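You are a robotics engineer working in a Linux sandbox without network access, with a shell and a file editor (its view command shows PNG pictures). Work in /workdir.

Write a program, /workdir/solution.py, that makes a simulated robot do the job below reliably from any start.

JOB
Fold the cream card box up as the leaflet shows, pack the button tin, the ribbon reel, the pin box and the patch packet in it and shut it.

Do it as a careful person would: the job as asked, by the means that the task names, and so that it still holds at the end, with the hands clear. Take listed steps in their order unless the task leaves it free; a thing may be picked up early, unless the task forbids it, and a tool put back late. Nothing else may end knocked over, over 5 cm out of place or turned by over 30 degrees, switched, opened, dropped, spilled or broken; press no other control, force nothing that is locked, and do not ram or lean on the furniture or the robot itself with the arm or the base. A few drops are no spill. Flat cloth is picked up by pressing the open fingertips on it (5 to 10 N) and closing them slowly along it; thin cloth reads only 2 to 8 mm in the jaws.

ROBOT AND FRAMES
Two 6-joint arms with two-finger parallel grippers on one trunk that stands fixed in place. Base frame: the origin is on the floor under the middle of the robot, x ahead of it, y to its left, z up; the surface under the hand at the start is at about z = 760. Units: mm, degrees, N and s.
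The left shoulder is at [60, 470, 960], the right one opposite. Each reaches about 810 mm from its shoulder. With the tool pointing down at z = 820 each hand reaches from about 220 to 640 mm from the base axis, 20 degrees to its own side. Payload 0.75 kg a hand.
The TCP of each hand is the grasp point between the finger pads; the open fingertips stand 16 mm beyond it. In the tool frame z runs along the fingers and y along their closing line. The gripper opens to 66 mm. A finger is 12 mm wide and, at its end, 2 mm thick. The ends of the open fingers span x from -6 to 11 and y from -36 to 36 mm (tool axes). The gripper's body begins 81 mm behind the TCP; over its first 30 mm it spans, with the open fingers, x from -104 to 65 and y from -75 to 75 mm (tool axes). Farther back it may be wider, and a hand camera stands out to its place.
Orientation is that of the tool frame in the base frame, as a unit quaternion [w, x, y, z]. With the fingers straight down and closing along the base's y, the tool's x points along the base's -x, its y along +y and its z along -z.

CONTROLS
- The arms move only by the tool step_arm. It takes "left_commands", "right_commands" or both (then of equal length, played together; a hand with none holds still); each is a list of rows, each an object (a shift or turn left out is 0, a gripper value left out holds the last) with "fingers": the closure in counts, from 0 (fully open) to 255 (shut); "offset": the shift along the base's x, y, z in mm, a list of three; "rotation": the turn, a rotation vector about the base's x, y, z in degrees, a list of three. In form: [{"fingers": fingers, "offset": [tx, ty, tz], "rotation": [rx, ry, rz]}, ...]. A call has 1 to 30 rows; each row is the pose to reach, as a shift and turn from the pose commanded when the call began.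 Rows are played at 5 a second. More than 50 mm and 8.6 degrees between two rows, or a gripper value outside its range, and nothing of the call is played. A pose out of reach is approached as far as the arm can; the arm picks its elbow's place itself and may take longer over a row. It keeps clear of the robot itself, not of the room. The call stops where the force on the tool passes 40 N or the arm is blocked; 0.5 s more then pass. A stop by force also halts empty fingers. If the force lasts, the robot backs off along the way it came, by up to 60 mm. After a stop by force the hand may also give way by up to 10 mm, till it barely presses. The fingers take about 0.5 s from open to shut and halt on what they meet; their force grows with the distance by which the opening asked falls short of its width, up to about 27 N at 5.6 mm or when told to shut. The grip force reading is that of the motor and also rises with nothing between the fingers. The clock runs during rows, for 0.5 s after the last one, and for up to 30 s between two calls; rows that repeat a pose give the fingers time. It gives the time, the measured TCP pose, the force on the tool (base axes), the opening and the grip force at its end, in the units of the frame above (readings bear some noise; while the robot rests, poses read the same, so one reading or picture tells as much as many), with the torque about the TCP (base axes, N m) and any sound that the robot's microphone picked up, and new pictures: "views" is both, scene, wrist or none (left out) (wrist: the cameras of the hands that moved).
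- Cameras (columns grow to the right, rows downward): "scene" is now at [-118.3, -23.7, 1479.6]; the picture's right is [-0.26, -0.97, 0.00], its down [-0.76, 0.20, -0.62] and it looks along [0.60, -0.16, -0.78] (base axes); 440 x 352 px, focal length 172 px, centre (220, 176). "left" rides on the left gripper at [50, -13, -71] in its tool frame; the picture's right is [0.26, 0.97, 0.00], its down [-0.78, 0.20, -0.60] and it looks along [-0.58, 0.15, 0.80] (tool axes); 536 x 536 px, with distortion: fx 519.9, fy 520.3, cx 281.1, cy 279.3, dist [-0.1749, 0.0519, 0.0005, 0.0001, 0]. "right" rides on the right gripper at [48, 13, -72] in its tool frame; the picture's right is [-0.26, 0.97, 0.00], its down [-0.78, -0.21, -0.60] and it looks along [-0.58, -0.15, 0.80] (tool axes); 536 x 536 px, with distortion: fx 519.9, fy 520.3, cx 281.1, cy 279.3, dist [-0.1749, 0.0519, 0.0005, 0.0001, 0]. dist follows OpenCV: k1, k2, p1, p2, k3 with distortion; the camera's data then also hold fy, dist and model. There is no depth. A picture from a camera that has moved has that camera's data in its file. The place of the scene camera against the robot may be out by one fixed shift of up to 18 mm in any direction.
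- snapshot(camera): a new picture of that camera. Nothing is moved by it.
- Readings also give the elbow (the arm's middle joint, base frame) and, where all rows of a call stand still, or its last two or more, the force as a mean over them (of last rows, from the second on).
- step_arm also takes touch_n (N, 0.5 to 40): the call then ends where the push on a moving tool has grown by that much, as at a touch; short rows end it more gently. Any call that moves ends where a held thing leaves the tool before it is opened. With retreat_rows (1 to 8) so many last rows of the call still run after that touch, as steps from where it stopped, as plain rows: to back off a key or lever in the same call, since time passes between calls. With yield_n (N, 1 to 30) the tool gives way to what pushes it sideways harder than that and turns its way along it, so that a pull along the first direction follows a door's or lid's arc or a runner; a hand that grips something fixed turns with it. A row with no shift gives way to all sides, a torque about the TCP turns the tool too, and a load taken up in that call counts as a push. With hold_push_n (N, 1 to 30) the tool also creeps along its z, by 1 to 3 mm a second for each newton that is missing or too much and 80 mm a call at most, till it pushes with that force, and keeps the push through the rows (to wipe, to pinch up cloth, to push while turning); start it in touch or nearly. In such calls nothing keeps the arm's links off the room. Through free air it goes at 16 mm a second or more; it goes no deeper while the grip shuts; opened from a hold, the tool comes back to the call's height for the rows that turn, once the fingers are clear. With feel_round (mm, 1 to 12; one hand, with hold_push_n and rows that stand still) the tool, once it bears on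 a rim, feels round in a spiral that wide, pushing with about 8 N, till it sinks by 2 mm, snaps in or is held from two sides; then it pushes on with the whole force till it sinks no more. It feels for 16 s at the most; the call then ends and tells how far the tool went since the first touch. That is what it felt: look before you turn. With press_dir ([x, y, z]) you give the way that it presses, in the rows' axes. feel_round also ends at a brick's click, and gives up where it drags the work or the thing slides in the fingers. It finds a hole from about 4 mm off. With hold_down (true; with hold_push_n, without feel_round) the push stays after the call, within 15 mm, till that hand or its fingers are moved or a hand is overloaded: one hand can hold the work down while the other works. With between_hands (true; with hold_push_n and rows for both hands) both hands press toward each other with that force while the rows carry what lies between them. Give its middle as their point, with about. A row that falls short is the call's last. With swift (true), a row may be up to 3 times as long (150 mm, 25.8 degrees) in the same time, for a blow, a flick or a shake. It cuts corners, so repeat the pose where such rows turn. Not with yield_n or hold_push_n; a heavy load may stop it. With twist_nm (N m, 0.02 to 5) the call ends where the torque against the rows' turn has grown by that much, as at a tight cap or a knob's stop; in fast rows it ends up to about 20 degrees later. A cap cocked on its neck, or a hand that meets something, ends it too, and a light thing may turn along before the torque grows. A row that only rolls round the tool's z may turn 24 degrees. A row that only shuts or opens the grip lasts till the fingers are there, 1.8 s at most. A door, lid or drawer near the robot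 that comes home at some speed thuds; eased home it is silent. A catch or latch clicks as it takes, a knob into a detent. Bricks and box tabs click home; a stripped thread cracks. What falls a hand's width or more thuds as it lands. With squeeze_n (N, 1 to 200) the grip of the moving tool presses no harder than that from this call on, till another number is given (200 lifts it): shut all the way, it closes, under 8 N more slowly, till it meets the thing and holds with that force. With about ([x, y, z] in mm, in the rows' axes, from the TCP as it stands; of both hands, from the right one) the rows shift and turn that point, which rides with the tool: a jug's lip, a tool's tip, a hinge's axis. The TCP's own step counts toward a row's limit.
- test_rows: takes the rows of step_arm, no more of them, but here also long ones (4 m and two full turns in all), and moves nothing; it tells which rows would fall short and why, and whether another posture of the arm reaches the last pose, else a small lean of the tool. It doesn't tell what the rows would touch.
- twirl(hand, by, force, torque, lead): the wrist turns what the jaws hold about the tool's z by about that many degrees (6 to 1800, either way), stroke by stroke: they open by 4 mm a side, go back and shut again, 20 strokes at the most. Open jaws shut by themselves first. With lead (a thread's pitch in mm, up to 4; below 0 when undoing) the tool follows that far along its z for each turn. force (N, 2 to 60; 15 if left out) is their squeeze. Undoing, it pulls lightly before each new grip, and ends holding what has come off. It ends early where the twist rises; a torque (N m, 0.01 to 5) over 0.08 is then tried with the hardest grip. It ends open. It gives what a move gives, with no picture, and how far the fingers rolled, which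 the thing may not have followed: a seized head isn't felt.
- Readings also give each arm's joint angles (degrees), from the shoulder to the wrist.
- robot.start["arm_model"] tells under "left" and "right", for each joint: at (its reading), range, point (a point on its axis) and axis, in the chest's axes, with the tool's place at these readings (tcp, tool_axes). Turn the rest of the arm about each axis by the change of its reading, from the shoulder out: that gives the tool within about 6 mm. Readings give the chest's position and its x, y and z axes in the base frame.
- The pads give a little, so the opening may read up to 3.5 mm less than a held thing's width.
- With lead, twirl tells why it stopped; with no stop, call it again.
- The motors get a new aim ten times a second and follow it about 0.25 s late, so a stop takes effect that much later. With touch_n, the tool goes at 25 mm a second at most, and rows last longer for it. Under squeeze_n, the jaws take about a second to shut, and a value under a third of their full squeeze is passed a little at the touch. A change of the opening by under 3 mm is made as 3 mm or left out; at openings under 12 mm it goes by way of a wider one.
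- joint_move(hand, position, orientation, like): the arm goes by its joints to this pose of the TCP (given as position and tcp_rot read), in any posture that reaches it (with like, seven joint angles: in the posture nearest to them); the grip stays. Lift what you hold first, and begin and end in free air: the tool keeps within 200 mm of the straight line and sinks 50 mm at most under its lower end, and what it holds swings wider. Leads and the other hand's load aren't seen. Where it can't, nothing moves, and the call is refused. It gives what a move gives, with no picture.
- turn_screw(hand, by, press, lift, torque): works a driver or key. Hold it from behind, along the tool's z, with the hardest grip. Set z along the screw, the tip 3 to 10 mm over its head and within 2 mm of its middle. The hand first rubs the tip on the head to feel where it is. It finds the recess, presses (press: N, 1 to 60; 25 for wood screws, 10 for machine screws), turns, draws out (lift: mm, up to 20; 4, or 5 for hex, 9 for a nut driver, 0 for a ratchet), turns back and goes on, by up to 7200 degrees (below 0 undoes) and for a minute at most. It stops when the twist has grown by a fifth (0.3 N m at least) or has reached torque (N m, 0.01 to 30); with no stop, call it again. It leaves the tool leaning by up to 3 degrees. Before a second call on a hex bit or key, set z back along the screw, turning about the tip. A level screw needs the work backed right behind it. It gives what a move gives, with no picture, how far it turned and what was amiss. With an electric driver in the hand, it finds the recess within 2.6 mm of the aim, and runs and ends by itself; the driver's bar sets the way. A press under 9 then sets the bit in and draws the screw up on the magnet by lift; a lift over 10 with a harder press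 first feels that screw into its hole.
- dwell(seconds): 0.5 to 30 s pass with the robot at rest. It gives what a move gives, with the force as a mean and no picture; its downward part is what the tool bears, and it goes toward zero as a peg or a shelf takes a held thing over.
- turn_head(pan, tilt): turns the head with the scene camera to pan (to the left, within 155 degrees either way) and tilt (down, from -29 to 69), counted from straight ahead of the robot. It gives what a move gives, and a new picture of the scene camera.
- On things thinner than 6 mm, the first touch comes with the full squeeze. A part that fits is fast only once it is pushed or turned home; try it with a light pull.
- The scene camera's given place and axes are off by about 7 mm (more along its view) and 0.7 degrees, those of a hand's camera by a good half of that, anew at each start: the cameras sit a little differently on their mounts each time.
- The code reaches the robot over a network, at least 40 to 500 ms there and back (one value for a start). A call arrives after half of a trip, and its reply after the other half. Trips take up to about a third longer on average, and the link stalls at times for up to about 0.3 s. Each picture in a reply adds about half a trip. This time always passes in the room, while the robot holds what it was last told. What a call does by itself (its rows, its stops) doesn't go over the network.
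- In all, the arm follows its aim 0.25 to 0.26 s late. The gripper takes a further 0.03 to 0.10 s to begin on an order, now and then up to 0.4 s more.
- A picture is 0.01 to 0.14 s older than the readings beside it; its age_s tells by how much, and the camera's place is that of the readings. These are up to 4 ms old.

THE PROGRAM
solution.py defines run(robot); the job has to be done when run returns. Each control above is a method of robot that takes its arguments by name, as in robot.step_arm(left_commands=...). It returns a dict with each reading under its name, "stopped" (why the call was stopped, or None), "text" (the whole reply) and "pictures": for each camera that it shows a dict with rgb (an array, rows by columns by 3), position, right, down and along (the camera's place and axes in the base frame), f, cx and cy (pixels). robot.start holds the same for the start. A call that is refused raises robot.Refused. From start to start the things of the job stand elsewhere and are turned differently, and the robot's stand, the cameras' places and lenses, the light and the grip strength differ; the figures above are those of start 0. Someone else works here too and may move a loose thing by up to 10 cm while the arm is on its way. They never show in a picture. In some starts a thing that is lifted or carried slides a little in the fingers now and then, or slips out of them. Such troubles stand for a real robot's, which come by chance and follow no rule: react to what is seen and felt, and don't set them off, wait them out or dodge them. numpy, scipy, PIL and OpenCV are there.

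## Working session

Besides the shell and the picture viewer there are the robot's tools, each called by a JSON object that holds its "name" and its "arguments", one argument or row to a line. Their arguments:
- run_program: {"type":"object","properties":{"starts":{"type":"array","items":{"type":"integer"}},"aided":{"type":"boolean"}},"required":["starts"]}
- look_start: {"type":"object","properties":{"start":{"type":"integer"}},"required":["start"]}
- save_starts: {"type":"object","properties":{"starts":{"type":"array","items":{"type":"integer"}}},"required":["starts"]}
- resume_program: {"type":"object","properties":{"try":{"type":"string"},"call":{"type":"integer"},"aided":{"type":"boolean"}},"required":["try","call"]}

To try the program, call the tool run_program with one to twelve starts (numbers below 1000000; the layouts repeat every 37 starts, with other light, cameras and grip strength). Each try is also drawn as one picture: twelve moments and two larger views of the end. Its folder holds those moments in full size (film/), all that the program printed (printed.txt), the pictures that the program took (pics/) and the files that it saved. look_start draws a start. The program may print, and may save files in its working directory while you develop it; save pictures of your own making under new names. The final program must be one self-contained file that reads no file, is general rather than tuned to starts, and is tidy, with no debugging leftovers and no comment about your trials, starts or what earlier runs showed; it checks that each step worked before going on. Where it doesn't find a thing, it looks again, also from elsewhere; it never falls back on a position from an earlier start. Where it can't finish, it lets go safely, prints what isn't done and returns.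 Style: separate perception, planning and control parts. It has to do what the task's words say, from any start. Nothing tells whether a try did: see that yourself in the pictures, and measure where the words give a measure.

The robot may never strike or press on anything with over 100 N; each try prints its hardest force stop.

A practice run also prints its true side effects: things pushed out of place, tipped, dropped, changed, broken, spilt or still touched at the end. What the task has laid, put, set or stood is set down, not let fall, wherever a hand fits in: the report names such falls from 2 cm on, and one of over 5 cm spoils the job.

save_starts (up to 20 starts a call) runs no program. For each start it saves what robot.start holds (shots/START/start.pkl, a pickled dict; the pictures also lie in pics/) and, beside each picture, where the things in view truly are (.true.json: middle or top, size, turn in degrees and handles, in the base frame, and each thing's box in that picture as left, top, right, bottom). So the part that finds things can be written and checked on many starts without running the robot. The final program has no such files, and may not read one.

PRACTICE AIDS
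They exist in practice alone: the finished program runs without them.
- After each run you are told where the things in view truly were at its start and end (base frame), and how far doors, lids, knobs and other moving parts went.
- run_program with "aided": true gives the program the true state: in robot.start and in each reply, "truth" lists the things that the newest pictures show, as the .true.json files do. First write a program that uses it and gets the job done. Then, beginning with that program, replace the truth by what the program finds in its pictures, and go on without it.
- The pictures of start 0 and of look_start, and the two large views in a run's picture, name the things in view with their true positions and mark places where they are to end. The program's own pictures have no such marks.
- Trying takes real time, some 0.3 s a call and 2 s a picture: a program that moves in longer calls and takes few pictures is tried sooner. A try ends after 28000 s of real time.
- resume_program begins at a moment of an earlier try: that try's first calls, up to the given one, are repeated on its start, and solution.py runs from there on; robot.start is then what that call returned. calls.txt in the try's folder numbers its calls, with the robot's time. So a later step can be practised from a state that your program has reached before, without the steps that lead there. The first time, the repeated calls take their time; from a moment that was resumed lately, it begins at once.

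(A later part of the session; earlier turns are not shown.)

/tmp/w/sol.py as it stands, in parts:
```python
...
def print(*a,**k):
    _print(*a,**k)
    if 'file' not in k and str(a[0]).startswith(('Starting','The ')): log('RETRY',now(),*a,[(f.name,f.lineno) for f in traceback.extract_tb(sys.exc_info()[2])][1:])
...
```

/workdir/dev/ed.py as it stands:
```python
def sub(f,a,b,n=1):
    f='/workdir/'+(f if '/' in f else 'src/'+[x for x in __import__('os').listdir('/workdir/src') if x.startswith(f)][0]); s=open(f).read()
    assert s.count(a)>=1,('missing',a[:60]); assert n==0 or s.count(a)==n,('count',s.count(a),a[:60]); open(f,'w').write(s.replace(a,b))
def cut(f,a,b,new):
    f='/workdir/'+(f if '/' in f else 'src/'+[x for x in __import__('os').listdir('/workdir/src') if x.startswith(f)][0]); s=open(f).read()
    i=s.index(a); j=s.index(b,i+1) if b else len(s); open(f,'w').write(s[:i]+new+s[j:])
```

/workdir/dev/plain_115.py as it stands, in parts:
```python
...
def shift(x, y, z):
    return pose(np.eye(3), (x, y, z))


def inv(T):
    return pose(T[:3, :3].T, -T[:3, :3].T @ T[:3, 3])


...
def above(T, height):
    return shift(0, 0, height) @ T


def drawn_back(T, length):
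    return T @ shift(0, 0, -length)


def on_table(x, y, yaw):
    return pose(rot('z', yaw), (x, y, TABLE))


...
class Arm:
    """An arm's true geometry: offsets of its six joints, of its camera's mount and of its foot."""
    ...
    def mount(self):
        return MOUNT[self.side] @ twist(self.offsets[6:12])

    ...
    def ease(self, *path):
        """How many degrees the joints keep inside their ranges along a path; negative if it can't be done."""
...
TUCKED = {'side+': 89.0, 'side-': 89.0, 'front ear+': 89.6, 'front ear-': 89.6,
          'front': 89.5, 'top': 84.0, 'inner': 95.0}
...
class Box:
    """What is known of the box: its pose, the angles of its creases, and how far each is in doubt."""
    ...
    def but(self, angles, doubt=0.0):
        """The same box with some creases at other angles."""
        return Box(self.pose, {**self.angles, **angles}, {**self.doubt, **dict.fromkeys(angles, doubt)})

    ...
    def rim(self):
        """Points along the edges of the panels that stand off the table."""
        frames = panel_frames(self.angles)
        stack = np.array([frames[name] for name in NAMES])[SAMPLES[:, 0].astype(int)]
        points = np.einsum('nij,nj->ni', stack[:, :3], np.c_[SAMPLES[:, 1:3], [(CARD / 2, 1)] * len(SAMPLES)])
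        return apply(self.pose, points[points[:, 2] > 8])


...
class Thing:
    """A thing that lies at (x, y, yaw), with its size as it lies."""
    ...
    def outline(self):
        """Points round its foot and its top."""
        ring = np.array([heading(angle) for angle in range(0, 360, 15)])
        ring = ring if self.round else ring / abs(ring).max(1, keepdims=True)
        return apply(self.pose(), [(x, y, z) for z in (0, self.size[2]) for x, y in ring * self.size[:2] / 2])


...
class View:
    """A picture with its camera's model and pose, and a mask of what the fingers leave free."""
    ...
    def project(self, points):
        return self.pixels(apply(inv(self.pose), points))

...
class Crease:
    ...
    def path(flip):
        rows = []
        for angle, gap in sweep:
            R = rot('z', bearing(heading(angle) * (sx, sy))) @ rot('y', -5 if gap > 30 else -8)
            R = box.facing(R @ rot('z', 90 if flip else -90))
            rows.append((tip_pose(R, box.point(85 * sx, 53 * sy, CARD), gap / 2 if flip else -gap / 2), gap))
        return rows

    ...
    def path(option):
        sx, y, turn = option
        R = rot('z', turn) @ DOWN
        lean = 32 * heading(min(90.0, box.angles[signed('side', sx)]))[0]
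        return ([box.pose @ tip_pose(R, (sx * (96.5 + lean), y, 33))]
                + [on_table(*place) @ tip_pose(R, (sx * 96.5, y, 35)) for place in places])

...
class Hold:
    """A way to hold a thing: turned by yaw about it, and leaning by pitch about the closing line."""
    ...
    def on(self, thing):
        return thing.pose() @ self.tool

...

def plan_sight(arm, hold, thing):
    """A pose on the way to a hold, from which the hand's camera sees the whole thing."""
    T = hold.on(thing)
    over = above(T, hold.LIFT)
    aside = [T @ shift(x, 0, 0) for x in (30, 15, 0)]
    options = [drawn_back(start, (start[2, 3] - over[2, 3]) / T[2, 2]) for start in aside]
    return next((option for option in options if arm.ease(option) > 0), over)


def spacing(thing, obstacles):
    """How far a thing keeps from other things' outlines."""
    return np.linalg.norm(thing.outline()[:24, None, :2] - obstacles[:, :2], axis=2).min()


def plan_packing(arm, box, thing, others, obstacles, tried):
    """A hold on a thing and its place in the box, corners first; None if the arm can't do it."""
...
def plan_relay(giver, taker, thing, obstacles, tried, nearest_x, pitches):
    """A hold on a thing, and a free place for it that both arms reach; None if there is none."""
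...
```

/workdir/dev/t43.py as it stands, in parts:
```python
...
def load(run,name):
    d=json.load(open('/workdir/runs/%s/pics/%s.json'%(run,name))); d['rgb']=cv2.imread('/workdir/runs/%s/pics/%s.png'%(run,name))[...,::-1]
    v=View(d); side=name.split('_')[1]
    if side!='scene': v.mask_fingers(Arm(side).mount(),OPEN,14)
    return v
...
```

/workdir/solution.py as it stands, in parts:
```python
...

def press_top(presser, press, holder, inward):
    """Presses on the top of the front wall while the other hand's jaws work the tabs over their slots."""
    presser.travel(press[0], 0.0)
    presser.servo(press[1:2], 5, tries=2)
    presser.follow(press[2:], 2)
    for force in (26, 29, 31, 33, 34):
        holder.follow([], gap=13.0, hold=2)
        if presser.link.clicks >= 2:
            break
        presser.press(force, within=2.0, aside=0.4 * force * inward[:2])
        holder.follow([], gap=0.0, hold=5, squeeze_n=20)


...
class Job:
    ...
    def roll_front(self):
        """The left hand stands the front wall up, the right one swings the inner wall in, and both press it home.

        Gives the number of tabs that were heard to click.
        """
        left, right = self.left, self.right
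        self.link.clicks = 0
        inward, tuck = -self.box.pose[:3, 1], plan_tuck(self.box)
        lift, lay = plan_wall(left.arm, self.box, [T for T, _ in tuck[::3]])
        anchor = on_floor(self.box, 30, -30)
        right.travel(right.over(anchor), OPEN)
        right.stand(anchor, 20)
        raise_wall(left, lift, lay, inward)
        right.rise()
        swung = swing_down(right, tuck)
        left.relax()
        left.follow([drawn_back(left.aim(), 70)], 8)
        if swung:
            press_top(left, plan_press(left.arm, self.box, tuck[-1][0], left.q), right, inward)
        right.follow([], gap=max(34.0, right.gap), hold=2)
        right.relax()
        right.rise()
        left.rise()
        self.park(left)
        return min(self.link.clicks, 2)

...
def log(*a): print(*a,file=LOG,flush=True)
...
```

{"name": "resume_program", "arguments": {
  "try": "114_start38",
  "call": 948,
  "aided": true
}}

```text
start 38: the program ran to its end; ended at 2026 s after 59 calls; force stops 0; side effects: none; picture: runs/116_start38/film.png
truly, at the start (base frame, mm): cream card box middle [403.0, -307.0, 761.0], turned -177.0 degrees; button tin middle [297.0, 69.0, 774.0], turned 67.0 degrees; cream card box inside top [403.0, -309.0, 763.0], turned -177.0 degrees; ribbon reel middle [409.0, 115.0, 774.0], turned 67.0 degrees; pin box middle [330.0, 149.0, 773.0], turned 67.0 degrees; patch packet middle [376.0, 36.0, 774.0], turned 67.0 degrees; wooden tray middle [353.0, 92.0, 766.0], turned 67.0 degrees; cream card box right side middle [281.0, -314.0, 761.0], turned to 0.0 degrees (shut 90.0, open 0.0); cream card box right front ear middle [275.0, -197.0, 761.0], turned to -0.0 degrees (shut 90.0, open 0.0); cream card box front wall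 middle [397.0, -190.0, 761.0], turned to -0.0 degrees (shut 90.0, open 0.0); cream card box wall top middle [395.0, -161.0, 761.0], turned to 0.0 degrees (shut 90.0, open 0.0); cream card box inner wall middle [394.0, -133.0, 761.0], turned to 0.0 degrees (shut 90.0, open 0.0); cream card box right back ear middle [288.0, -430.0, 761.0], turned to 0.0 degrees (shut 90.0, open 0.0); cream card box back wall middle [409.0, -424.0, 761.0], turned to -0.0 degrees (shut 90.0, open 0.0); cream card box left side middle [525.0, -301.0, 761.0], turned to -0.0 degrees (shut 90.0, open 0.0); cream card box left front ear middle [519.0, -183.0, 761.0], turned to -0.0 degrees (shut 90.0, open 0.0)
truly, at the end (base frame, mm): cream card box middle [398.0, -211.0, 762.0], turned 177.0 degrees; button tin middle [677.0, 115.0, 784.0], turned 88.0 degrees; cream card box inside top [398.0, -213.0, 763.0], turned 177.0 degrees; ribbon reel middle [409.0, 115.0, 774.0], turned 67.0 degrees; pin box middle [330.0, 149.0, 773.0], turned 67.0 degrees; patch packet middle [330.0, -50.0, 770.0], turned 60.0 degrees; cream card box lid flap middle [381.0, -508.0, 882.0], turned to 49.7 degrees (shut 90.0, open 0.0); cream card box right lid wing middle [297.0, -415.0, 843.0], turned to 97.3 degrees (shut 90.0, open 0.0); cream card box lid middle [386.0, -426.0, 823.0], turned to -0.6 degrees (shut 90.0, open 0.0); cream card box left lid wing middle [475.0, -425.0, 842.0], turned to 99.5 degrees (shut 90.0, open 0.0); blue shorts middle [319.0, 391.0, 791.0], its own corners (two of the hem, then the upper outer ends) [[270.0, 407.0, 761.0], [312.0, 291.0, 761.0], [353.0, 340.0, 761.0], [350.0, 385.0, 761.0]], the middle of its top edge [412.0, 421.0, 765.0], 26% lying open; red t-shirt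 middle [536.0, 400.0, 792.0], its own corners (two of the hem, then the upper outer ends) [[457.0, 396.0, 761.0], [529.0, 404.0, 761.0], [585.0, 302.0, 761.0], [481.0, 477.0, 761.0]], the middle of its top edge [620.0, 378.0, 765.0], 20% lying open; cream card box back wall middle [392.0, -326.0, 773.0], turned to 27.0 degrees (shut 90.0, open 0.0); cream card box right back ear middle [325.0, -295.0, 787.0], turned to 90.4 degrees (shut 90.0, open 0.0); cream card box left back ear middle [461.0, -303.0, 787.0], turned to 91.4 degrees (shut 90.0, open 0.0); wooden tray middle [353.0, 92.0, 766.0], turned 67.0 degrees
truly, parts that move: cream card box right side turns from 90 (shut) to 0 (open) degrees: 0 at the start, 0 to 89.8 on the way, 89.8 at the end; cream card box right front ear turns from 90 (shut) to 0 (open) degrees: -0 at the start, -0 to -0 on the way, -0 at the end; cream card box front wall turns from 90 (shut) to 0 (open) degrees: -0 at the start, -0 to 89.5 on the way, 89.5 at the end; cream card box wall top turns from 90 (shut) to 0 (open) degrees: 0 at the start, 0 to 80.8 on the way, 80.8 at the end; cream card box inner wall turns from 90 (shut) to 0 (open) degrees: 0 at the start, 0 to 98.2 on the way, 98.2 at the end; cream card box right back ear turns from 90 (shut) to 0 (open) degrees: 0 at the start, 0 to 90.4 on the way, 90.4 at the end; cream card box back wall turns from 90 (shut) to 0 (open) degrees: -0 at the start, -0 to 27 on the way, 27 at the end; cream card box left side turns from 90 (shut) to 0 (open) degrees: -0 at the start, -0 to 89.9 on the way, 89.9 at the end
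rebuilt 10 10 (np.float64(0.9538660587370643), np.float64(118.0)) [ 0.  -0.5 -0.1  1.2  1.8  0.8] [ 0.6 -0.  -0.8 -0.9  0.  -0.3]
```

```bash
cd /workdir; cat runs/116_start38/log.txt | cut -c1-220
```

```text
 t1905 r v1 [389 -205 -3] [-9 6 0] 0.53/359 be+=91(-5 0.5) back=27(-8 0.8) w+=0(+95 0.0) flap=0(+48 0.0)
CK raise_lid 1917.7 s-=90 be-=90 w-=97 back=27 top=81 inner=98 lid=-1 front=90 be+=91 s+=90
 t1924 things v2 reel[400 117 -6][-9 2]
 t1930 things v3 
 t1934 things v4 box[318 152 66][-12 3]
 t1937 things v5 reel[398 118 4][-11 3] packet[367 40 67][-11 1]
 t1952 things v6 packet[369 40 67][-9 1]
 t1966 things v7 packet[367 39 64][-11 0]
  take patch packet l 180 c13 True g40.6/12
  put [318 -50 58] True g50.7
 t2016 things v8 packet[322 -49 60][-8 1]
END 2026.1 s-=90 be-=90 w-=97 back=27 top=81 inner=98 lid=-1 front=90 be+=91 s+=90 flap=50 w+=100
```

```bash
cd /workdir; python3 - <<'E'
import cv2,numpy as np
ims=[cv2.imread('runs/116_start38/v%03d.png'%k) for k in (3,7)]
cv2.imwrite('v/a.png',(255*(np.hstack(ims)/255.)**.7).astype(np.uint8))
E
```

```text
(no output)
```

View /workdir/v/a.png

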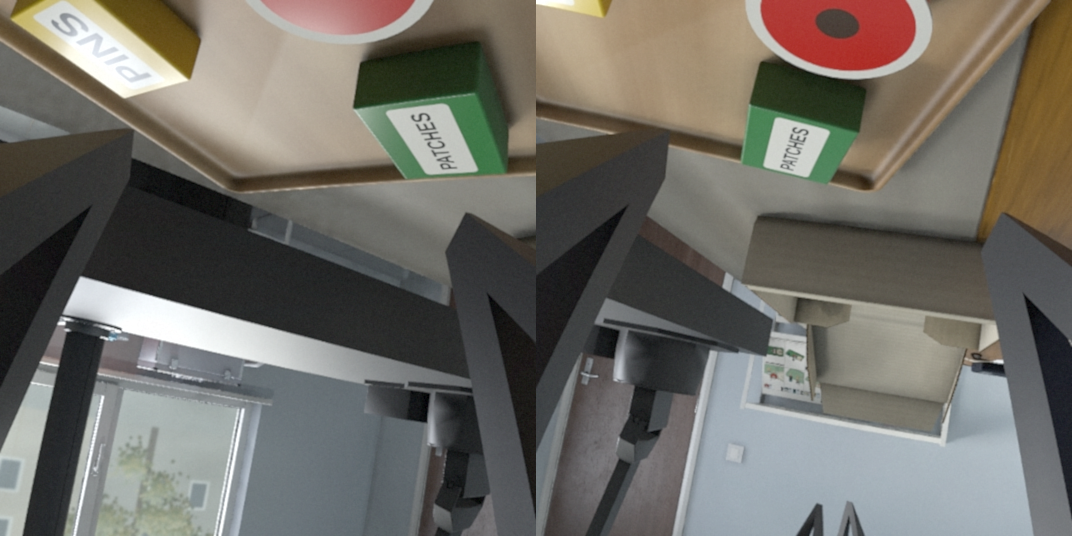

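```bash
cd /workdir; python3 - <<'E'
import sys; sys.path.insert(0,'dev')
from ed import *
cut('c_','def plan_sight','def spacing(thing','''def plan_sight(arm, hold, thing):
    """A pose on the way to a hold, at the height of carrying, from which the hand's camera sees the whole thing."""
    T = hold.on(thing)
    over = above(T, hold.LIFT)
    aside = [T @ shift(x, 0, 0) for x in (30, 15, 0)]
    options = [drawn_back(start, (start[2, 3] - over[2, 3]) / T[2, 2]) for start in aside]
    options += [above(option, 30) for option in options] + [over @ shift(30, 0, 0)]
    return next((option for option in options if arm.ease(option) > 0), over)


''')
E
cat src/[a-e]_*.py > dev/plain_115.py; cat > dev/t52.py <<'E'
import sys,json,collections; sys.path.insert(0,'/workdir/dev')
from plain_115 import *
from multiprocessing import Pool
L,R=Arm('left'),Arm('right')
d=json.load(open('/workdir/runs/114_start49/pics/1220_left.json')); d['rgb']=np.zeros((536,536,3),np.uint8)
box=Box(on_table(400,-215,-4)).but(TUCKED)
def margin(arm,S,t):
    v=View(d,S@arm.mount()); uv=v.project(t.outline()); return min(uv.min(),536-uv.max())
def one(a):
    n,x,y,yaw=a; t=Thing(n,(x,y,yaw)); obst=box.rim()
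    p=plan_packing(R,box,t,[],obst,[]); arm=R
    if not p:
        for pit,arm in itertools.product((Hold.UPRIGHT,Hold.ASLANT),(L,R)):
            p=plan_relay(arm,R,t,obst,[],330,pit)
            if p: break
    if not p: return a,None
    h=p[0]; over=above(h.on(t),70); f=over@shift(30,0,0); old=f if arm.ease(f)>0 else over
    S=plan_sight(arm,h,t)
    return a,(arm.side,round(float(np.degrees(np.arcsin(h.on(t)[2,0])))),round(margin(arm,old,t)),round(margin(arm,S,t)),tuple((inv(h.on(t))@S)[:3,3].round().astype(int).tolist()))
jobs=[(n,x,y,yaw) for n,yaws in(('button tin',(0,)),('patch packet',(0,45,90,135))) for yaw in yaws for x in range(280,621,40) for y in range(-60,261,40)]
with Pool(8) as P: res=P.map(one,jobs)
c=collections.Counter((r[1],r[2]>15,r[3]>15) if r else None for a,r in res)
for k in sorted(c,key=str): print(k,c[k])
print([(a[0][0],)+a[1:]+r for a,r in res if r and r[3]<=15][:30])
E
timeout 500 python3 dev/t52.py
```

```text
(-10, True, True) 29
(-20, False, True) 17
(-20, True, True) 25
(-30, False, True) 4
(-36, False, True) 20
(-42, False, True) 10
(0, False, True) 10
(0, True, True) 226
(10, True, True) 20
(20, True, True) 38
None 6
[]
```

```bash
cd /workdir; cat src/[a-e]_*.py > solution.py; cp solution.py dev/plain_117.py; python3 -m py_compile solution.py; python3 -m pyflakes solution.py 2>&1 | head; awk 'length>120' solution.py; diff dev/plain_114.py solution.py
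```

```text
python3.13: No module named pyflakes
838,839c838,839
< def colour_peaks(view, name, centre, half, count=3):
<     """The places on the table that look most like a thing."""
---
> def colour_peaks(view, name, centre, half, count=4):
>     """The places within the arms' reach that look most like a thing."""
840a841,842
>     reach = np.min([np.hypot(x - shoulder[0], y - shoulder[1]) for shoulder in SHOULDER.values()], 0)
>     score[(reach > 740) | (x < 240)] = -np.inf
1271a1274
>     UPRIGHT, ASLANT = (0, 10, -10, 20, -20), (-30, -36, -42)  # the latter for things that lie far off
1290c1293
< def holds(arm, thing, obstacles, tried=()):
---
> def holds(arm, thing, obstacles, tried=(), pitches=Hold.UPRIGHT):
1292,1293c1295
<     options = [Hold(thing, yaw, pitch) for yaw in range(0, 360, 30 if thing.round else 90)
<                for pitch in (0, 10, -10, 20, -20)]
---
>     options = [Hold(thing, yaw, pitch) for yaw in range(0, 360, 30 if thing.round else 90) for pitch in pitches]
1298a1301,1310
> def plan_sight(arm, hold, thing):
>     """A pose on the way to a hold, at the height of carrying, from which the hand's camera sees the whole thing."""
>     T = hold.on(thing)
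>     over = above(T, hold.LIFT)
>     aside = [T @ shift(x, 0, 0) for x in (30, 15, 0)]
>     options = [drawn_back(start, (start[2, 3] - over[2, 3]) / T[2, 2]) for start in aside]
>     options += [above(option, 30) for option in options] + [over @ shift(30, 0, 0)]
>     return next((option for option in options if arm.ease(option) > 0), over)
> 
> 
1322c1334
< def plan_relay(giver, taker, thing, obstacles, tried, nearest_x):
---
> def plan_relay(giver, taker, thing, obstacles, tried, nearest_x, pitches):
1328c1340
<     takes = holds(giver, thing, obstacles, tried)[:8]
---
>     takes = holds(giver, thing, obstacles, tried, pitches)[:8]
1386c1398
<         self.clicks = 0  # heard since the front wall last lay open
---
>         self.clicks = 0  # heard since they were last set to zero
1849a1862
>         self.clicked = False  # whether the front wall's tabs have been heard to go home
2042c2055,2058
<         """The left hand stands the front wall up, the right one swings the inner wall in, and both press it home."""
---
>         """The left hand stands the front wall up, the right one swings the inner wall in, and both press it home.
> 
>         Gives the number of tabs that were heard to click.
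>         """
2043a2060
>         self.link.clicks = 0
2060a2078,2087
>         return min(self.link.clicks, 2)
> 
>     def survey_front(self, clicks):
>         """A tucked wall and a sprung one can look much alike, so what was heard counts too."""
>         self.clicked = self.clicked or clicks > 0
>         trust = (0.0 if self.clicked else -0.08, 0.05, 0.14)[clicks]
>         sprung = [self.box.but(SPRUNG, 6.0).but({'top': top}, 3.0).but({'front': 40}, 15.0) for top in (1, 25)]
>         self.box = self.box.but(TUCKED) if self.clicked else self.box.but(TUCKED, 4.0).but(JAMMED, 12.0)
>         self.survey(self.right, 0, 40, or_else=sprung,
>                     judge=lambda fit: fit.agreement()[0] + trust * (fit.prior.angles['front'] > 78))
2063,2066c2090
<         """Whether the tabs were heard to click home, and the wall has stood since."""
<         if self.box.angles['front'] <= 78:
<             self.link.clicks = 0
<         return self.link.clicks > 0
---
>         return self.clicked and self.box.angles['front'] > 78
2081,2087c2105
<             self.roll_front()
<             sprung = [self.box.but(SPRUNG, 6.0).but({'top': top}, 3.0).but({'front': 40}, 15.0) for top in (1, 25)]
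<             self.box, mistrust = self.box.but(TUCKED), 0.0
<             if not self.link.clicks:
<                 self.box, mistrust = self.box.but(TUCKED, 4.0).but(JAMMED, 12.0), 0.08
<             self.survey(self.right, 0, 40, or_else=sprung,
<                         judge=lambda fit: fit.agreement()[0] - mistrust * (fit.prior.angles['front'] > 78))
---
>             self.survey_front(self.roll_front())
2146a2165,2173
>     def sights(self, place):
>         """A hand and its viewpoints of a place on the table: from above if it can be, else from aslant."""
>         hands = (self.left, self.right) if place[1] > 60 else (self.right, self.left)
>         for (distances, pitches), hand in itertools.product((((280, 340), (20, 35)), ((330, 400), (0, -15))), hands):
>             options = viewpoints(hand.arm, self.room, np.r_[place, SHELF], distances, pitches)
>             if options:
>                 break
>         return hand, options
> 
2150,2151c2177
<             hand = self.left if place[1] > 60 else self.right
<             options = viewpoints(hand.arm, self.room, np.r_[place, SHELF], (280, 340), pitches=(20, 35))
---
>             hand, options = self.sights(place)
2179,2180c2205,2206
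<         for hand in (self.left, self.right):
<             plan = plan_relay(hand.arm, self.right.arm, thing, obstacles, self.tried, self.station_x - 70)
---
>         for pitches, hand in itertools.product((Hold.UPRIGHT, Hold.ASLANT), (self.left, self.right)):
>             plan = plan_relay(hand.arm, self.right.arm, thing, obstacles, self.tried, self.station_x - 70, pitches)
2189,2191c2215
<         over = above(hold.on(planned), hold.LIFT)
<         facing = over @ shift(30, 0, 0)
<         self.alone(hand).travel(facing if hand.arm.ease(facing) > 0 else over, OPEN, hold=2)
---
>         self.alone(hand).travel(plan_sight(hand.arm, hold, planned), OPEN, hold=2)
```

```bash
cd /workdir; python3 - <<'E'
import glob,collections
c=collections.Counter()
for f in glob.glob('runs/*/log.txt'):
    last='start'
    for l in open(f):
        if l.startswith('RESUME'): last=l.split('ck_')[-1].strip()[:-4]
        if l.startswith('CK'): last=l.split()[1]
        if 'SOUND' in l and 'click' in l: c[last]+=1
print(c)
E
python3 - <<'E'
import sys; sys.path.insert(0,'/workdir/dev')
from ed import *
sub('d_',"self.clicks = 0  # heard since they were last set to zero","self.clicks = 0  # heard so far")
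sub('d_',"def press_top(presser, press, holder, inward):","def press_top(presser, press, holder, inward, clicks_before):")
sub('d_',"presser.link.clicks >= 2:","presser.link.clicks >= clicks_before + 2:")
sub('e_',"        self.clicked = False  # whether the front wall's tabs have been heard to go home\n","")
sub('e_',"""        left, right = self.left, self.right
        self.link.clicks = 0
""","""        left, right, clicks_before = self.left, self.right, self.link.clicks
""")
sub('e_',"left.q), right, inward)","left.q), right, inward, clicks_before)")
sub('e_',"return min(self.link.clicks, 2)","return min(self.link.clicks - clicks_before, 2)")
sub('e_',"""        self.clicked = self.clicked or clicks > 0
        trust = (0.0 if self.clicked else""","""        trust = (0.0 if self.link.clicks else""")
sub('e_',"self.box.but(TUCKED) if self.clicked else","self.box.but(TUCKED) if self.link.clicks else")
sub('e_',"""        return self.clicked and self.box""",'''        """Whether the tabs have been heard to click home, and the wall stands."""
        return self.link.clicks > 0 and self.box''')
E
cat src/[a-e]_*.py > solution.py; cp solution.py dev/plain_117.py; python3 -m py_compile solution.py; awk 'length>120' solution.py; grep -n "clicked" solution.py; awk '/def roll_front/,/def crease_lid/' solution.py
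```

```text
Counter({'crease_front': 59, 'pressed': 1, 'RESUME clamp 551.0 5': 1})
    def roll_front(self):
        """The left hand stands the front wall up, the right one swings the inner wall in, and both press it home.

        Gives the number of tabs that were heard to click.
        """
        left, right, clicks_before = self.left, self.right, self.link.clicks
        inward, tuck = -self.box.pose[:3, 1], plan_tuck(self.box)
        lift, lay = plan_wall(left.arm, self.box, [T for T, _ in tuck[::3]])
        anchor = on_floor(self.box, 30, -30)
        right.travel(right.over(anchor), OPEN)
        right.stand(anchor, 20)
        raise_wall(left, lift, lay, inward)
        right.rise()
        swung = swing_down(right, tuck)
        left.relax()
        left.follow([drawn_back(left.aim(), 70)], 8)
        if swung:
            press_top(left, plan_press(left.arm, self.box, tuck[-1][0], left.q), right, inward, clicks_before)
        right.follow([], gap=max(34.0, right.gap), hold=2)
        right.relax()
        right.rise()
        left.rise()
        self.park(left)
        return min(self.link.clicks - clicks_before, 2)

    def survey_front(self, clicks):
        """A tucked wall and a sprung one can look much alike, so what was heard counts too."""
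        trust = (0.0 if self.link.clicks else -0.08, 0.05, 0.14)[clicks]
        sprung = [self.box.but(SPRUNG, 6.0).but({'top': top}, 3.0).but({'front': 40}, 15.0) for top in (1, 25)]
        self.box = self.box.but(TUCKED) if self.link.clicks else self.box.but(TUCKED, 4.0).but(JAMMED, 12.0)
        self.survey(self.right, 0, 40, or_else=sprung,
                    judge=lambda fit: fit.agreement()[0] + trust * (fit.prior.angles['front'] > 78))

    def tucked(self):
        """Whether the tabs have been heard to click home, and the wall stands."""
        return self.link.clicks > 0 and self.box.angles['front'] > 78

    def tuck_front(self):
        self.station = (self.station_x, min(-238.0, self.tray_corners()[:, 1].min() - 105), 0.0)
        for _ in range(4):
            if self.tucked():
                return
            if self.box.angles['front'] < 30:
                self.crease_front()
            self.shift_box(*self.station, look_at=(0, 60))
            for sx in (1, -1):
                if self.box.angles[signed('side', sx)] < 80:  # a pinch stands it up again
                    drag(self.right, plan_shift(self.right.arm, self.box, [place_of(self.box.pose)], [sx])[1])
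                    self.box.expect(signed('side', sx), 84, 6.0)
                    self.survey(self.right, 0, 60)
            self.survey_front(self.roll_front())
        if not self.tucked():
            raise Unfinished('its tabs do not stay in their slots')

    def crease_lid(self):
```

{"name": "run_program", "arguments": {
  "starts": [71,73,74,75,76,77,78,79,80,82,83,84]
}}

```text
start 71: the program ran to its end; ended at 2292 s after 1237 calls; force stops 2, the hardest at 41 N; side effects: none; picture: runs/117_start71/film.png
truly, at the start (base frame, mm): cream card box middle [474.0, -204.0, 761.0], turned 169.0 degrees; button tin middle [378.0, 110.0, 774.0], turned 91.0 degrees; cream card box inside top [474.0, -205.0, 763.0], turned 169.0 degrees; ribbon reel middle [462.0, 198.0, 774.0], turned 91.0 degrees; pin box middle [376.0, 196.0, 773.0], turned 91.0 degrees; patch packet middle [464.0, 112.0, 774.0], turned 91.0 degrees; wooden tray middle [420.0, 154.0, 766.0], turned 91.0 degrees; cream card box right front ear middle [377.0, -65.0, 761.0], turned to -0.0 degrees (shut 90.0, open 0.0); cream card box right side middle [354.0, -181.0, 761.0], turned to 0.0 degrees (shut 90.0, open 0.0); cream card box front wall middle [497.0, -89.0, 761.0], turned to -0.0 degrees (shut 90.0, open 0.0); cream card box right back ear middle [333.0, -295.0, 761.0], turned to 0.0 degrees (shut 90.0, open 0.0); blue shorts middle [419.0, 491.0, 791.0], its own corners (two of the hem, then the upper outer ends) [[370.0, 507.0, 761.0], [412.0, 392.0, 761.0], [453.0, 440.0, 761.0], [450.0, 485.0, 761.0]], the middle of its top edge [512.0, 521.0, 765.0], 26% lying open; cream card box wall top middle [502.0, -60.0, 761.0], turned to -0.0 degrees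 (shut 90.0, open 0.0); cream card box inner wall middle [507.0, -32.0, 761.0], turned to -0.0 degrees (shut 90.0, open 0.0); cream card box back wall middle [452.0, -319.0, 761.0], turned to -0.0 degrees (shut 90.0, open 0.0); cream card box right lid wing middle [321.0, -411.0, 761.0], turned to 0.0 degrees (shut 90.0, open 0.0)
truly, at the end (base frame, mm): cream card box middle [411.0, -197.0, 761.0], turned 175.0 degrees; blue shorts middle [419.0, 491.0, 791.0], its own corners (two of the hem, then the upper outer ends) [[370.0, 507.0, 761.0], [412.0, 392.0, 761.0], [453.0, 440.0, 761.0], [450.0, 485.0, 761.0]], the middle of its top edge [512.0, 521.0, 765.0], 26% lying open; wooden tray middle [420.0, 154.0, 766.0], turned 91.0 degrees; cream card box back wall middle [403.0, -290.0, 787.0], turned to 87.5 degrees (shut 90.0, open 0.0); cream card box lid middle [410.0, -204.0, 813.0], turned to 92.2 degrees (shut 90.0, open 0.0); cream card box right side middle [315.0, -189.0, 787.0], turned to 89.9 degrees (shut 90.0, open 0.0); cream card box left lid wing middle [500.0, -209.0, 793.0], turned to 98.3 degrees (shut 90.0, open 0.0); red t-shirt middle [636.0, 501.0, 792.0], its own corners (two of the hem, then the upper outer ends) [[557.0, 496.0, 761.0], [629.0, 505.0, 761.0], [685.0, 402.0, 761.0], [581.0, 577.0, 761.0]], the middle of its top edge [720.0, 478.0, 765.0], 20% lying open; wrist strap middle [626.0, -680.0, 762.0]; cream card box left side middle [508.0, -206.0, 787.0], turned to 89.2 degrees (shut 90.0, open 0.0)
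truly, parts that move: cream card box right front ear turns from 90 (shut) to 0 (open) degrees: -0 at the start, -27.9 to 151.9 on the way, 89.6 at the end; cream card box right side turns from 90 (shut) to 0 (open) degrees: 0 at the start, 0 to 147 on the way, 89.9 at the end; cream card box front wall turns from 90 (shut) to 0 (open) degrees: -0 at the start, -0.9 to 90.6 on the way, 89.5 at the end; cream card box right back ear turns from 90 (shut) to 0 (open) degrees: 0 at the start, -27.9 to 167.6 on the way, 89.5 at the end; cream card box wall top turns from 90 (shut) to 0 (open) degrees: -0 at the start, -2 to 80.8 on the way, 80.4 at the end; cream card box inner wall turns from 90 (shut) to 0 (open) degrees: -0 at the start, -0 to 155 on the way, 98.7 at the end; cream card box back wall turns from 90 (shut) to 0 (open) degrees: -0 at the start, -2.9 to 90.5 on the way, 87.5 at the end; cream card box right lid wing turns from 90 (shut) to 0 (open) degrees: 0 at the start, -0.3 to 172 on the way, 98 at the end

start 73: the program ran to its end; ended at 2299 s after 1277 calls; force stops 0; side effects: none; picture: runs/117_start73/film.png
truly, at the start (base frame, mm): cream card box middle [389.0, -302.0, 761.0], turned 174.0 degrees; button tin middle [383.0, 67.0, 774.0], turned 168.0 degrees; cream card box inside top [389.0, -304.0, 763.0], turned 174.0 degrees; ribbon reel middle [317.0, 169.0, 774.0], turned 168.0 degrees; pin box middle [299.0, 84.0, 773.0], turned 168.0 degrees; patch packet middle [401.0, 151.0, 774.0], turned 168.0 degrees; wooden tray middle [350.0, 118.0, 766.0], turned 168.0 degrees; cream card box front wall middle [402.0, -186.0, 761.0], turned to -0.0 degrees (shut 90.0, open 0.0); cream card box wall top middle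 [405.0, -157.0, 761.0], turned to 0.0 degrees (shut 90.0, open 0.0); cream card box right front ear middle [281.0, -172.0, 761.0], turned to -0.0 degrees (shut 90.0, open 0.0); cream card box inner wall middle [408.0, -129.0, 761.0], turned to 0.0 degrees (shut 90.0, open 0.0); cream card box right side middle [268.0, -289.0, 761.0], turned to 0.0 degrees (shut 90.0, open 0.0); cream card box left front ear middle [523.0, -199.0, 761.0], turned to -0.0 degrees (shut 90.0, open 0.0); cream card box left side middle [511.0, -316.0, 761.0], turned to -0.0 degrees (shut 90.0, open 0.0); cream card box back wall middle [377.0, -419.0, 761.0], turned to -0.0 degrees (shut 90.0, open 0.0); cream card box right back ear middle [255.0, -405.0, 761.0], turned to 0.0 degrees (shut 90.0, open 0.0)
truly, at the end (base frame, mm): cream card box middle [397.0, -211.0, 761.0], turned 177.0 degrees; blue shorts middle [319.0, 391.0, 791.0], its own corners (two of the hem, then the upper outer ends) [[270.0, 407.0, 761.0], [312.0, 291.0, 761.0], [353.0, 340.0, 761.0], [350.0, 385.0, 761.0]], the middle of its top edge [412.0, 421.0, 765.0], 26% lying open; red t-shirt middle [536.0, 400.0, 792.0], its own corners (two of the hem, then the upper outer ends) [[457.0, 396.0, 761.0], [529.0, 404.0, 761.0], [585.0, 302.0, 761.0], [481.0, 477.0, 761.0]], the middle of its top edge [620.0, 378.0, 765.0], 20% lying open; cream card box back wall middle [393.0, -304.0, 787.0], turned to 87.5 degrees (shut 90.0, open 0.0); wooden tray middle [350.0, 118.0, 766.0], turned 168.0 degrees; cream card box lid middle [397.0, -218.0, 813.0], turned to 92.3 degrees (shut 90.0, open 0.0); cream card box right lid wing middle [308.0, -211.0, 793.0], turned to 97.2 degrees (shut 90.0, open 0.0); cream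 card box right side middle [301.0, -207.0, 787.0], turned to 90.0 degrees (shut 90.0, open 0.0); cream card box left lid wing middle [486.0, -219.0, 793.0], turned to 97.7 degrees (shut 90.0, open 0.0); cream card box left side middle [494.0, -215.0, 787.0], turned to 89.9 degrees (shut 90.0, open 0.0)
truly, parts that move: cream card box front wall turns from 90 (shut) to 0 (open) degrees: -0 at the start, -0.1 to 90.7 on the way, 89.5 at the end; cream card box wall top turns from 90 (shut) to 0 (open) degrees: 0 at the start, -0.1 to 82.4 on the way, 80.6 at the end; cream card box right front ear turns from 90 (shut) to 0 (open) degrees: -0 at the start, -27.9 to 150.6 on the way, 89.6 at the end; cream card box inner wall turns from 90 (shut) to 0 (open) degrees: 0 at the start, 0 to 155.1 on the way, 98.5 at the end; cream card box right side turns from 90 (shut) to 0 (open) degrees: 0 at the start, 0 to 148.5 on the way, 90 at the end; cream card box left front ear turns from 90 (shut) to 0 (open) degrees: -0 at the start, -6.4 to 144.1 on the way, 89.6 at the end; cream card box left side turns from 90 (shut) to 0 (open) degrees: -0 at the start, -0 to 137.7 on the way, 89.9 at the end; cream card box back wall turns from 90 (shut) to 0 (open) degrees: -0 at the start, -2.9 to 90.5 on the way, 87.5 at the end

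start 74: the program ran to its end; ended at 2373 s after 1170 calls; force stops 2, the hardest at 40 N; side effects: none; picture: runs/117_start74/film.png
truly, at the start (base frame, mm): cream card box middle [397.0, -302.0, 761.0], turned 174.0 degrees; button tin middle [319.0, 50.0, 774.0], turned 90.0 degrees; cream card box inside top [397.0, -304.0, 763.0], turned 174.0 degrees; ribbon reel middle [405.0, 136.0, 774.0], turned 90.0 degrees; pin box middle [319.0, 136.0, 773.0], turned 90.0 degrees; patch packet middle [405.0, 50.0, 774.0], turned 90.0 degrees; cream card box front wall middle [409.0, -186.0, 761.0], turned to -0.0 degrees (shut 90.0, open 0.0); cream card box right side middle [275.0, -290.0, 761.0], turned to 0.0 degrees (shut 90.0, open 0.0); cream card box wall top middle [412.0, -157.0, 761.0], turned to 0.0 degrees (shut 90.0, open 0.0); cream card box right front ear middle [288.0, -173.0, 761.0], turned to -0.0 degrees (shut 90.0, open 0.0); cream card box inner wall middle [415.0, -129.0, 761.0], turned to 0.0 degrees (shut 90.0, open 0.0); cream card box left side middle [518.0, -315.0, 761.0], turned to -0.0 degrees (shut 90.0, open 0.0); cream card box back wall middle [385.0, -419.0, 761.0], turned to -0.0 degrees (shut 90.0, open 0.0); cream card box left front ear middle [530.0, -198.0, 761.0], turned to -0.0 degrees (shut 90.0, open 0.0); cream card box right back ear middle [263.0, -406.0, 761.0], turned to 0.0 degrees (shut 90.0, open 0.0); cream card box left back ear middle [506.0, -431.0, 761.0], turned to 0.0 degrees (shut 90.0, open 0.0)
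truly, at the end (base frame, mm): cream card box middle [386.0, -214.0, 761.0], turned 175.0 degrees; blue shorts middle [319.0, 391.0, 791.0], its own corners (two of the hem, then the upper outer ends) [[270.0, 407.0, 761.0], [312.0, 291.0, 761.0], [353.0, 340.0, 761.0], [350.0, 385.0, 761.0]], the middle of its top edge [412.0, 421.0, 765.0], 26% lying open; red t-shirt middle [536.0, 400.0, 792.0], its own corners (two of the hem, then the upper outer ends) [[457.0, 396.0, 761.0], [529.0, 404.0, 761.0], [585.0, 302.0, 761.0], [481.0, 477.0, 761.0]], the middle of its top edge [620.0, 378.0, 765.0], 20% lying open; cream card box back wall middle [379.0, -306.0, 787.0], turned to 87.7 degrees (shut 90.0, open 0.0); wooden tray middle [362.0, 93.0, 766.0], turned 90.0 degrees; cream card box lid middle [385.0, -221.0, 810.0], turned to 94.0 degrees (shut 90.0, open 0.0); cream card box right lid wing middle [297.0, -211.0, 790.0], turned to 98.1 degrees (shut 90.0, open 0.0); cream card box right side middle [290.0, -206.0, 787.0], turned to 90.0 degrees (shut 90.0, open 0.0); cream card box left lid wing middle [474.0, -225.0, 790.0], turned to 99.1 degrees (shut 90.0, open 0.0); cream card box left side middle [482.0, -221.0, 787.0], turned to 89.5 degrees (shut 90.0, open 0.0); leaflet middle [688.0, -341.0, 893.0], turned -86.0 degrees
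truly, parts that move: cream card box front wall turns from 90 (shut) to 0 (open) degrees: -0 at the start, -0.1 to 90.7 on the way, 89.5 at the end; cream card box right side turns from 90 (shut) to 0 (open) degrees: 0 at the start, 0 to 162.2 on the way, 90 at the end; cream card box wall top turns from 90 (shut) to 0 (open) degrees: 0 at the start, -0.2 to 83 on the way, 81.6 at the end; cream card box right front ear turns from 90 (shut) to 0 (open) degrees: -0 at the start, -75.2 to 147.2 on the way, 89.6 at the end; cream card box inner wall turns from 90 (shut) to 0 (open) degrees: 0 at the start, 0 to 149.7 on the way, 97.5 at the end; cream card box left side turns from 90 (shut) to 0 (open) degrees: -0 at the start, -0 to 138.8 on the way, 89.5 at the end; cream card box back wall turns from 90 (shut) to 0 (open) degrees: -0 at the start, -2.9 to 90.5 on the way, 87.7 at the end; cream card box left front ear turns from 90 (shut) to 0 (open) degrees: -0 at the start, -8.9 to 143.1 on the way, 89.6 at the end

start 75: the program ran to its end; ended at 2668 s after 1431 calls; force stops 2, the hardest at 43 N; side effects: none; picture: runs/117_start75/film.png
truly, at the start (base frame, mm): cream card box middle [403.0, -307.0, 761.0], turned -177.0 degrees; button tin middle [297.0, 69.0, 774.0], turned 67.0 degrees; cream card box inside top [403.0, -309.0, 763.0], turned -177.0 degrees; ribbon reel middle [409.0, 115.0, 774.0], turned 67.0 degrees; pin box middle [330.0, 149.0, 773.0], turned 67.0 degrees; patch packet middle [376.0, 36.0, 774.0], turned 67.0 degrees; wooden tray middle [353.0, 92.0, 766.0], turned 67.0 degrees; cream card box inner wall middle [394.0, -133.0, 761.0], turned to 0.0 degrees (shut 90.0, open 0.0); cream card box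 wall top middle [395.0, -161.0, 761.0], turned to 0.0 degrees (shut 90.0, open 0.0); cream card box front wall middle [397.0, -190.0, 761.0], turned to -0.0 degrees (shut 90.0, open 0.0); cream card box back wall middle [409.0, -424.0, 761.0], turned to -0.0 degrees (shut 90.0, open 0.0); cream card box left side middle [525.0, -301.0, 761.0], turned to -0.0 degrees (shut 90.0, open 0.0); cream card box right front ear middle [275.0, -196.0, 761.0], turned to -0.0 degrees (shut 90.0, open 0.0); cream card box right side middle [281.0, -314.0, 761.0], turned to 0.0 degrees (shut 90.0, open 0.0); cream card box left back ear middle [531.0, -417.0, 761.0], turned to 0.0 degrees (shut 90.0, open 0.0); cream card box left front ear middle [519.0, -183.0, 761.0], turned to -0.0 degrees (shut 90.0, open 0.0)
truly, at the end (base frame, mm): cream card box middle [400.0, -209.0, 761.0], turned 173.0 degrees; blue shorts middle [319.0, 391.0, 791.0], its own corners (two of the hem, then the upper outer ends) [[270.0, 407.0, 761.0], [312.0, 292.0, 761.0], [353.0, 340.0, 761.0], [350.0, 385.0, 761.0]], the middle of its top edge [412.0, 421.0, 765.0], 26% lying open; red t-shirt middle [536.0, 401.0, 792.0], its own corners (two of the hem, then the upper outer ends) [[457.0, 396.0, 761.0], [529.0, 405.0, 761.0], [585.0, 302.0, 761.0], [481.0, 477.0, 761.0]], the middle of its top edge [620.0, 378.0, 765.0], 20% lying open; cream card box back wall middle [389.0, -300.0, 787.0], turned to 87.5 degrees (shut 90.0, open 0.0); wooden tray middle [353.0, 94.0, 766.0], turned 68.0 degrees; cream card box lid middle [400.0, -216.0, 813.0], turned to 92.4 degrees (shut 90.0, open 0.0); cream card box right lid wing middle [311.0, -201.0, 793.0], turned to 97.1 degrees (shut 90.0, open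 0.0); cream card box left lid wing middle [488.0, -224.0, 793.0], turned to 98.3 degrees (shut 90.0, open 0.0); cream card box right side middle [305.0, -196.0, 787.0], turned to 91.5 degrees (shut 90.0, open 0.0); wrist strap middle [526.0, -780.0, 762.0]; cream card box left side middle [496.0, -221.0, 787.0], turned to 90.3 degrees (shut 90.0, open 0.0)
truly, parts that move: cream card box inner wall turns from 90 (shut) to 0 (open) degrees: 0 at the start, 0 to 152.4 on the way, 100.1 at the end; cream card box wall top turns from 90 (shut) to 0 (open) degrees: 0 at the start, -0.1 to 80.7 on the way, 79 at the end; cream card box front wall turns from 90 (shut) to 0 (open) degrees: -0 at the start, -0.1 to 98.7 on the way, 89.6 at the end; cream card box back wall turns from 90 (shut) to 0 (open) degrees: -0 at the start, -2.9 to 90.5 on the way, 87.5 at the end; cream card box left side turns from 90 (shut) to 0 (open) degrees: -0 at the start, -0 to 143.5 on the way, 90.3 at the end; cream card box right front ear turns from 90 (shut) to 0 (open) degrees: -0 at the start, -20 to 150.9 on the way, 89.6 at the end; cream card box right side turns from 90 (shut) to 0 (open) degrees: 0 at the start, 0 to 143.6 on the way, 91.5 at the end; cream card box left back ear turns from 90 (shut) to 0 (open) degrees: 0 at the start, -19.7 to 167.6 on the way, 89.5 at the end

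start 76: the program ran to its end; ended at 2388 s after 1292 calls; force stops 1, the hardest at 40 N; side effects: none; picture: runs/117_start76/film.png
truly, at the start (base frame, mm): cream card box middle [455.0, -252.0, 761.0], turned -178.0 degrees; button tin middle [461.0, 165.0, 774.0], turned -92.0 degrees; cream card box inside top [455.0, -253.0, 763.0], turned -178.0 degrees; ribbon reel middle [372.0, 82.0, 774.0], turned -92.0 degrees; pin box middle [458.0, 79.0, 773.0], turned -92.0 degrees; patch packet middle [375.0, 168.0, 774.0], turned -92.0 degrees; cream card box right front ear middle [329.0, -138.0, 761.0], turned to -0.0 degrees (shut 90.0, open 0.0); cream card box right side middle [333.0, -256.0, 761.0], turned to 0.0 degrees (shut 90.0, open 0.0); cream card box front wall middle [451.0, -135.0, 761.0], turned to -0.0 degrees (shut 90.0, open 0.0); cream card box wall top middle [450.0, -106.0, 761.0], turned to 0.0 degrees (shut 90.0, open 0.0); cream card box inner wall middle [449.0, -77.0, 761.0], turned to 0.0 degrees (shut 90.0, open 0.0); cream card box right back ear middle [337.0, -372.0, 761.0], turned to 0.0 degrees (shut 90.0, open 0.0); wooden tray middle [417.0, 123.0, 766.0], turned -92.0 degrees; cream card box back wall middle [459.0, -369.0, 761.0], turned to -0.0 degrees (shut 90.0, open 0.0); cream card box left front ear middle [573.0, -130.0, 761.0], turned to -0.0 degrees (shut 90.0, open 0.0); cream card box left side middle [577.0, -248.0, 761.0], turned to -0.0 degrees (shut 90.0, open 0.0)
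truly, at the end (base frame, mm): cream card box middle [412.0, -196.0, 761.0], turned 175.0 degrees; blue shorts middle [369.0, 441.0, 791.0], its own corners (two of the hem, then the upper outer ends) [[320.0, 457.0, 761.0], [362.0, 341.0, 761.0], [403.0, 390.0, 761.0], [400.0, 435.0, 761.0]], the middle of its top edge [462.0, 471.0, 765.0], 26% lying open; cream card box back wall middle [404.0, -289.0, 787.0], turned to 87.5 degrees (shut 90.0, open 0.0); wooden tray middle [417.0, 123.0, 766.0], turned -92.0 degrees; red t-shirt middle [586.0, 450.0, 792.0], its own corners (two of the hem, then the upper outer ends) [[507.0, 446.0, 761.0], [579.0, 454.0, 761.0], [635.0, 352.0, 761.0], [531.0, 527.0, 761.0]], the middle of its top edge [670.0, 428.0, 765.0], 20% lying open; cream card box lid middle [411.0, -203.0, 813.0], turned to 92.4 degrees (shut 90.0, open 0.0); cream card box right side middle [316.0, -188.0, 787.0], turned to 90.2 degrees (shut 90.0, open 0.0); wrist strap middle [576.0, -730.0, 762.0]; cream card box left lid wing middle [500.0, -208.0, 793.0], turned to 100.3 degrees (shut 90.0, open 0.0); cream card box left side middle [508.0, -205.0, 787.0], turned to 91.3 degrees (shut 90.0, open 0.0)
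truly, parts that move: cream card box right front ear turns from 90 (shut) to 0 (open) degrees: -0 at the start, -13.6 to 149.7 on the way, 89.6 at the end; cream card box right side turns from 90 (shut) to 0 (open) degrees: 0 at the start, 0 to 141.2 on the way, 90.2 at the end; cream card box front wall turns from 90 (shut) to 0 (open) degrees: -0 at the start, -0.3 to 101.7 on the way, 89.5 at the end; cream card box wall top turns from 90 (shut) to 0 (open) degrees: 0 at the start, -0.7 to 81.5 on the way, 80.3 at the end; cream card box inner wall turns from 90 (shut) to 0 (open) degrees: 0 at the start, 0 to 149.2 on the way, 98.8 at the end; cream card box right back ear turns from 90 (shut) to 0 (open) degrees: 0 at the start, -13.5 to 167.5 on the way, 89.5 at the end; cream card box back wall turns from 90 (shut) to 0 (open) degrees: -0 at the start, -1.9 to 90.5 on the way, 87.5 at the end; cream card box left front ear turns from 90 (shut) to 0 (open) degrees: -0 at the start, -34.7 to 143.4 on the way, 89.6 at the end

start 77: the program ran to its end; ended at 2482 s after 1353 calls; force stops 1, the hardest at 40 N; side effects: none; picture: runs/117_start77/film.png
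truly, at the start (base frame, mm): cream card box middle [382.0, -309.0, 761.0], turned -178.0 degrees; button tin middle [350.0, 54.0, 774.0], turned 126.0 degrees; cream card box inside top [382.0, -310.0, 763.0], turned -178.0 degrees; ribbon reel middle [370.0, 174.0, 774.0], turned 126.0 degrees; pin box middle [300.0, 124.0, 773.0], turned 126.0 degrees; patch packet middle [420.0, 104.0, 774.0], turned 126.0 degrees; wooden tray middle [360.0, 114.0, 766.0], turned 126.0 degrees; cream card box front wall middle [377.0, -191.0, 761.0], turned to -0.0 degrees (shut 90.0, open 0.0); cream card box wall top middle [375.0, -163.0, 761.0], turned to -0.0 degrees (shut 90.0, open 0.0); cream card box inner wall middle [374.0, -134.0, 761.0], turned to 0.0 degrees (shut 90.0, open 0.0); cream card box right front ear middle [255.0, -196.0, 761.0], turned to 0.0 degrees (shut 90.0, open 0.0); cream card box right side middle [260.0, -314.0, 761.0], turned to 0.0 degrees (shut 90.0, open 0.0); cream card box left front ear middle [499.0, -186.0, 761.0], turned to -0.0 degrees (shut 90.0, open 0.0); cream card box left side middle [504.0, -303.0, 761.0], turned to -0.0 degrees (shut 90.0, open 0.0); cream card box back wall middle [387.0, -426.0, 761.0], turned to -0.0 degrees (shut 90.0, open 0.0); cream card box right back ear middle [265.0, -430.0, 761.0], turned to 0.0 degrees (shut 90.0, open 0.0)
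truly, at the end (base frame, mm): cream card box middle [392.0, -205.0, 761.0], turned 177.0 degrees; patch packet middle [355.0, -172.0, 773.0], turned -4.0 degrees; blue shorts middle [319.0, 391.0, 791.0], its own corners (two of the hem, then the upper outer ends) [[270.0, 407.0, 761.0], [312.0, 291.0, 761.0], [353.0, 340.0, 761.0], [350.0, 385.0, 761.0]], the middle of its top edge [412.0, 421.0, 765.0], 26% lying open; red t-shirt middle [536.0, 400.0, 792.0], its own corners (two of the hem, then the upper outer ends) [[457.0, 396.0, 761.0], [529.0, 404.0, 761.0], [585.0, 302.0, 761.0], [481.0, 477.0, 761.0]], the middle of its top edge [620.0, 378.0, 765.0], 20% lying open; cream card box back wall middle [386.0, -298.0, 787.0], turned to 87.5 degrees (shut 90.0, open 0.0); wooden tray middle [360.0, 114.0, 766.0], turned 125.0 degrees; cream card box lid middle [391.0, -212.0, 813.0], turned to 92.2 degrees (shut 90.0, open 0.0); cream card box right lid wing middle [303.0, -204.0, 793.0], turned to 98.2 degrees (shut 90.0, open 0.0); cream card box right side middle [296.0, -199.0, 787.0], turned to 90.3 degrees (shut 90.0, open 0.0); cream card box left side middle [488.0, -211.0, 787.0], turned to 90.6 degrees (shut 90.0, open 0.0)
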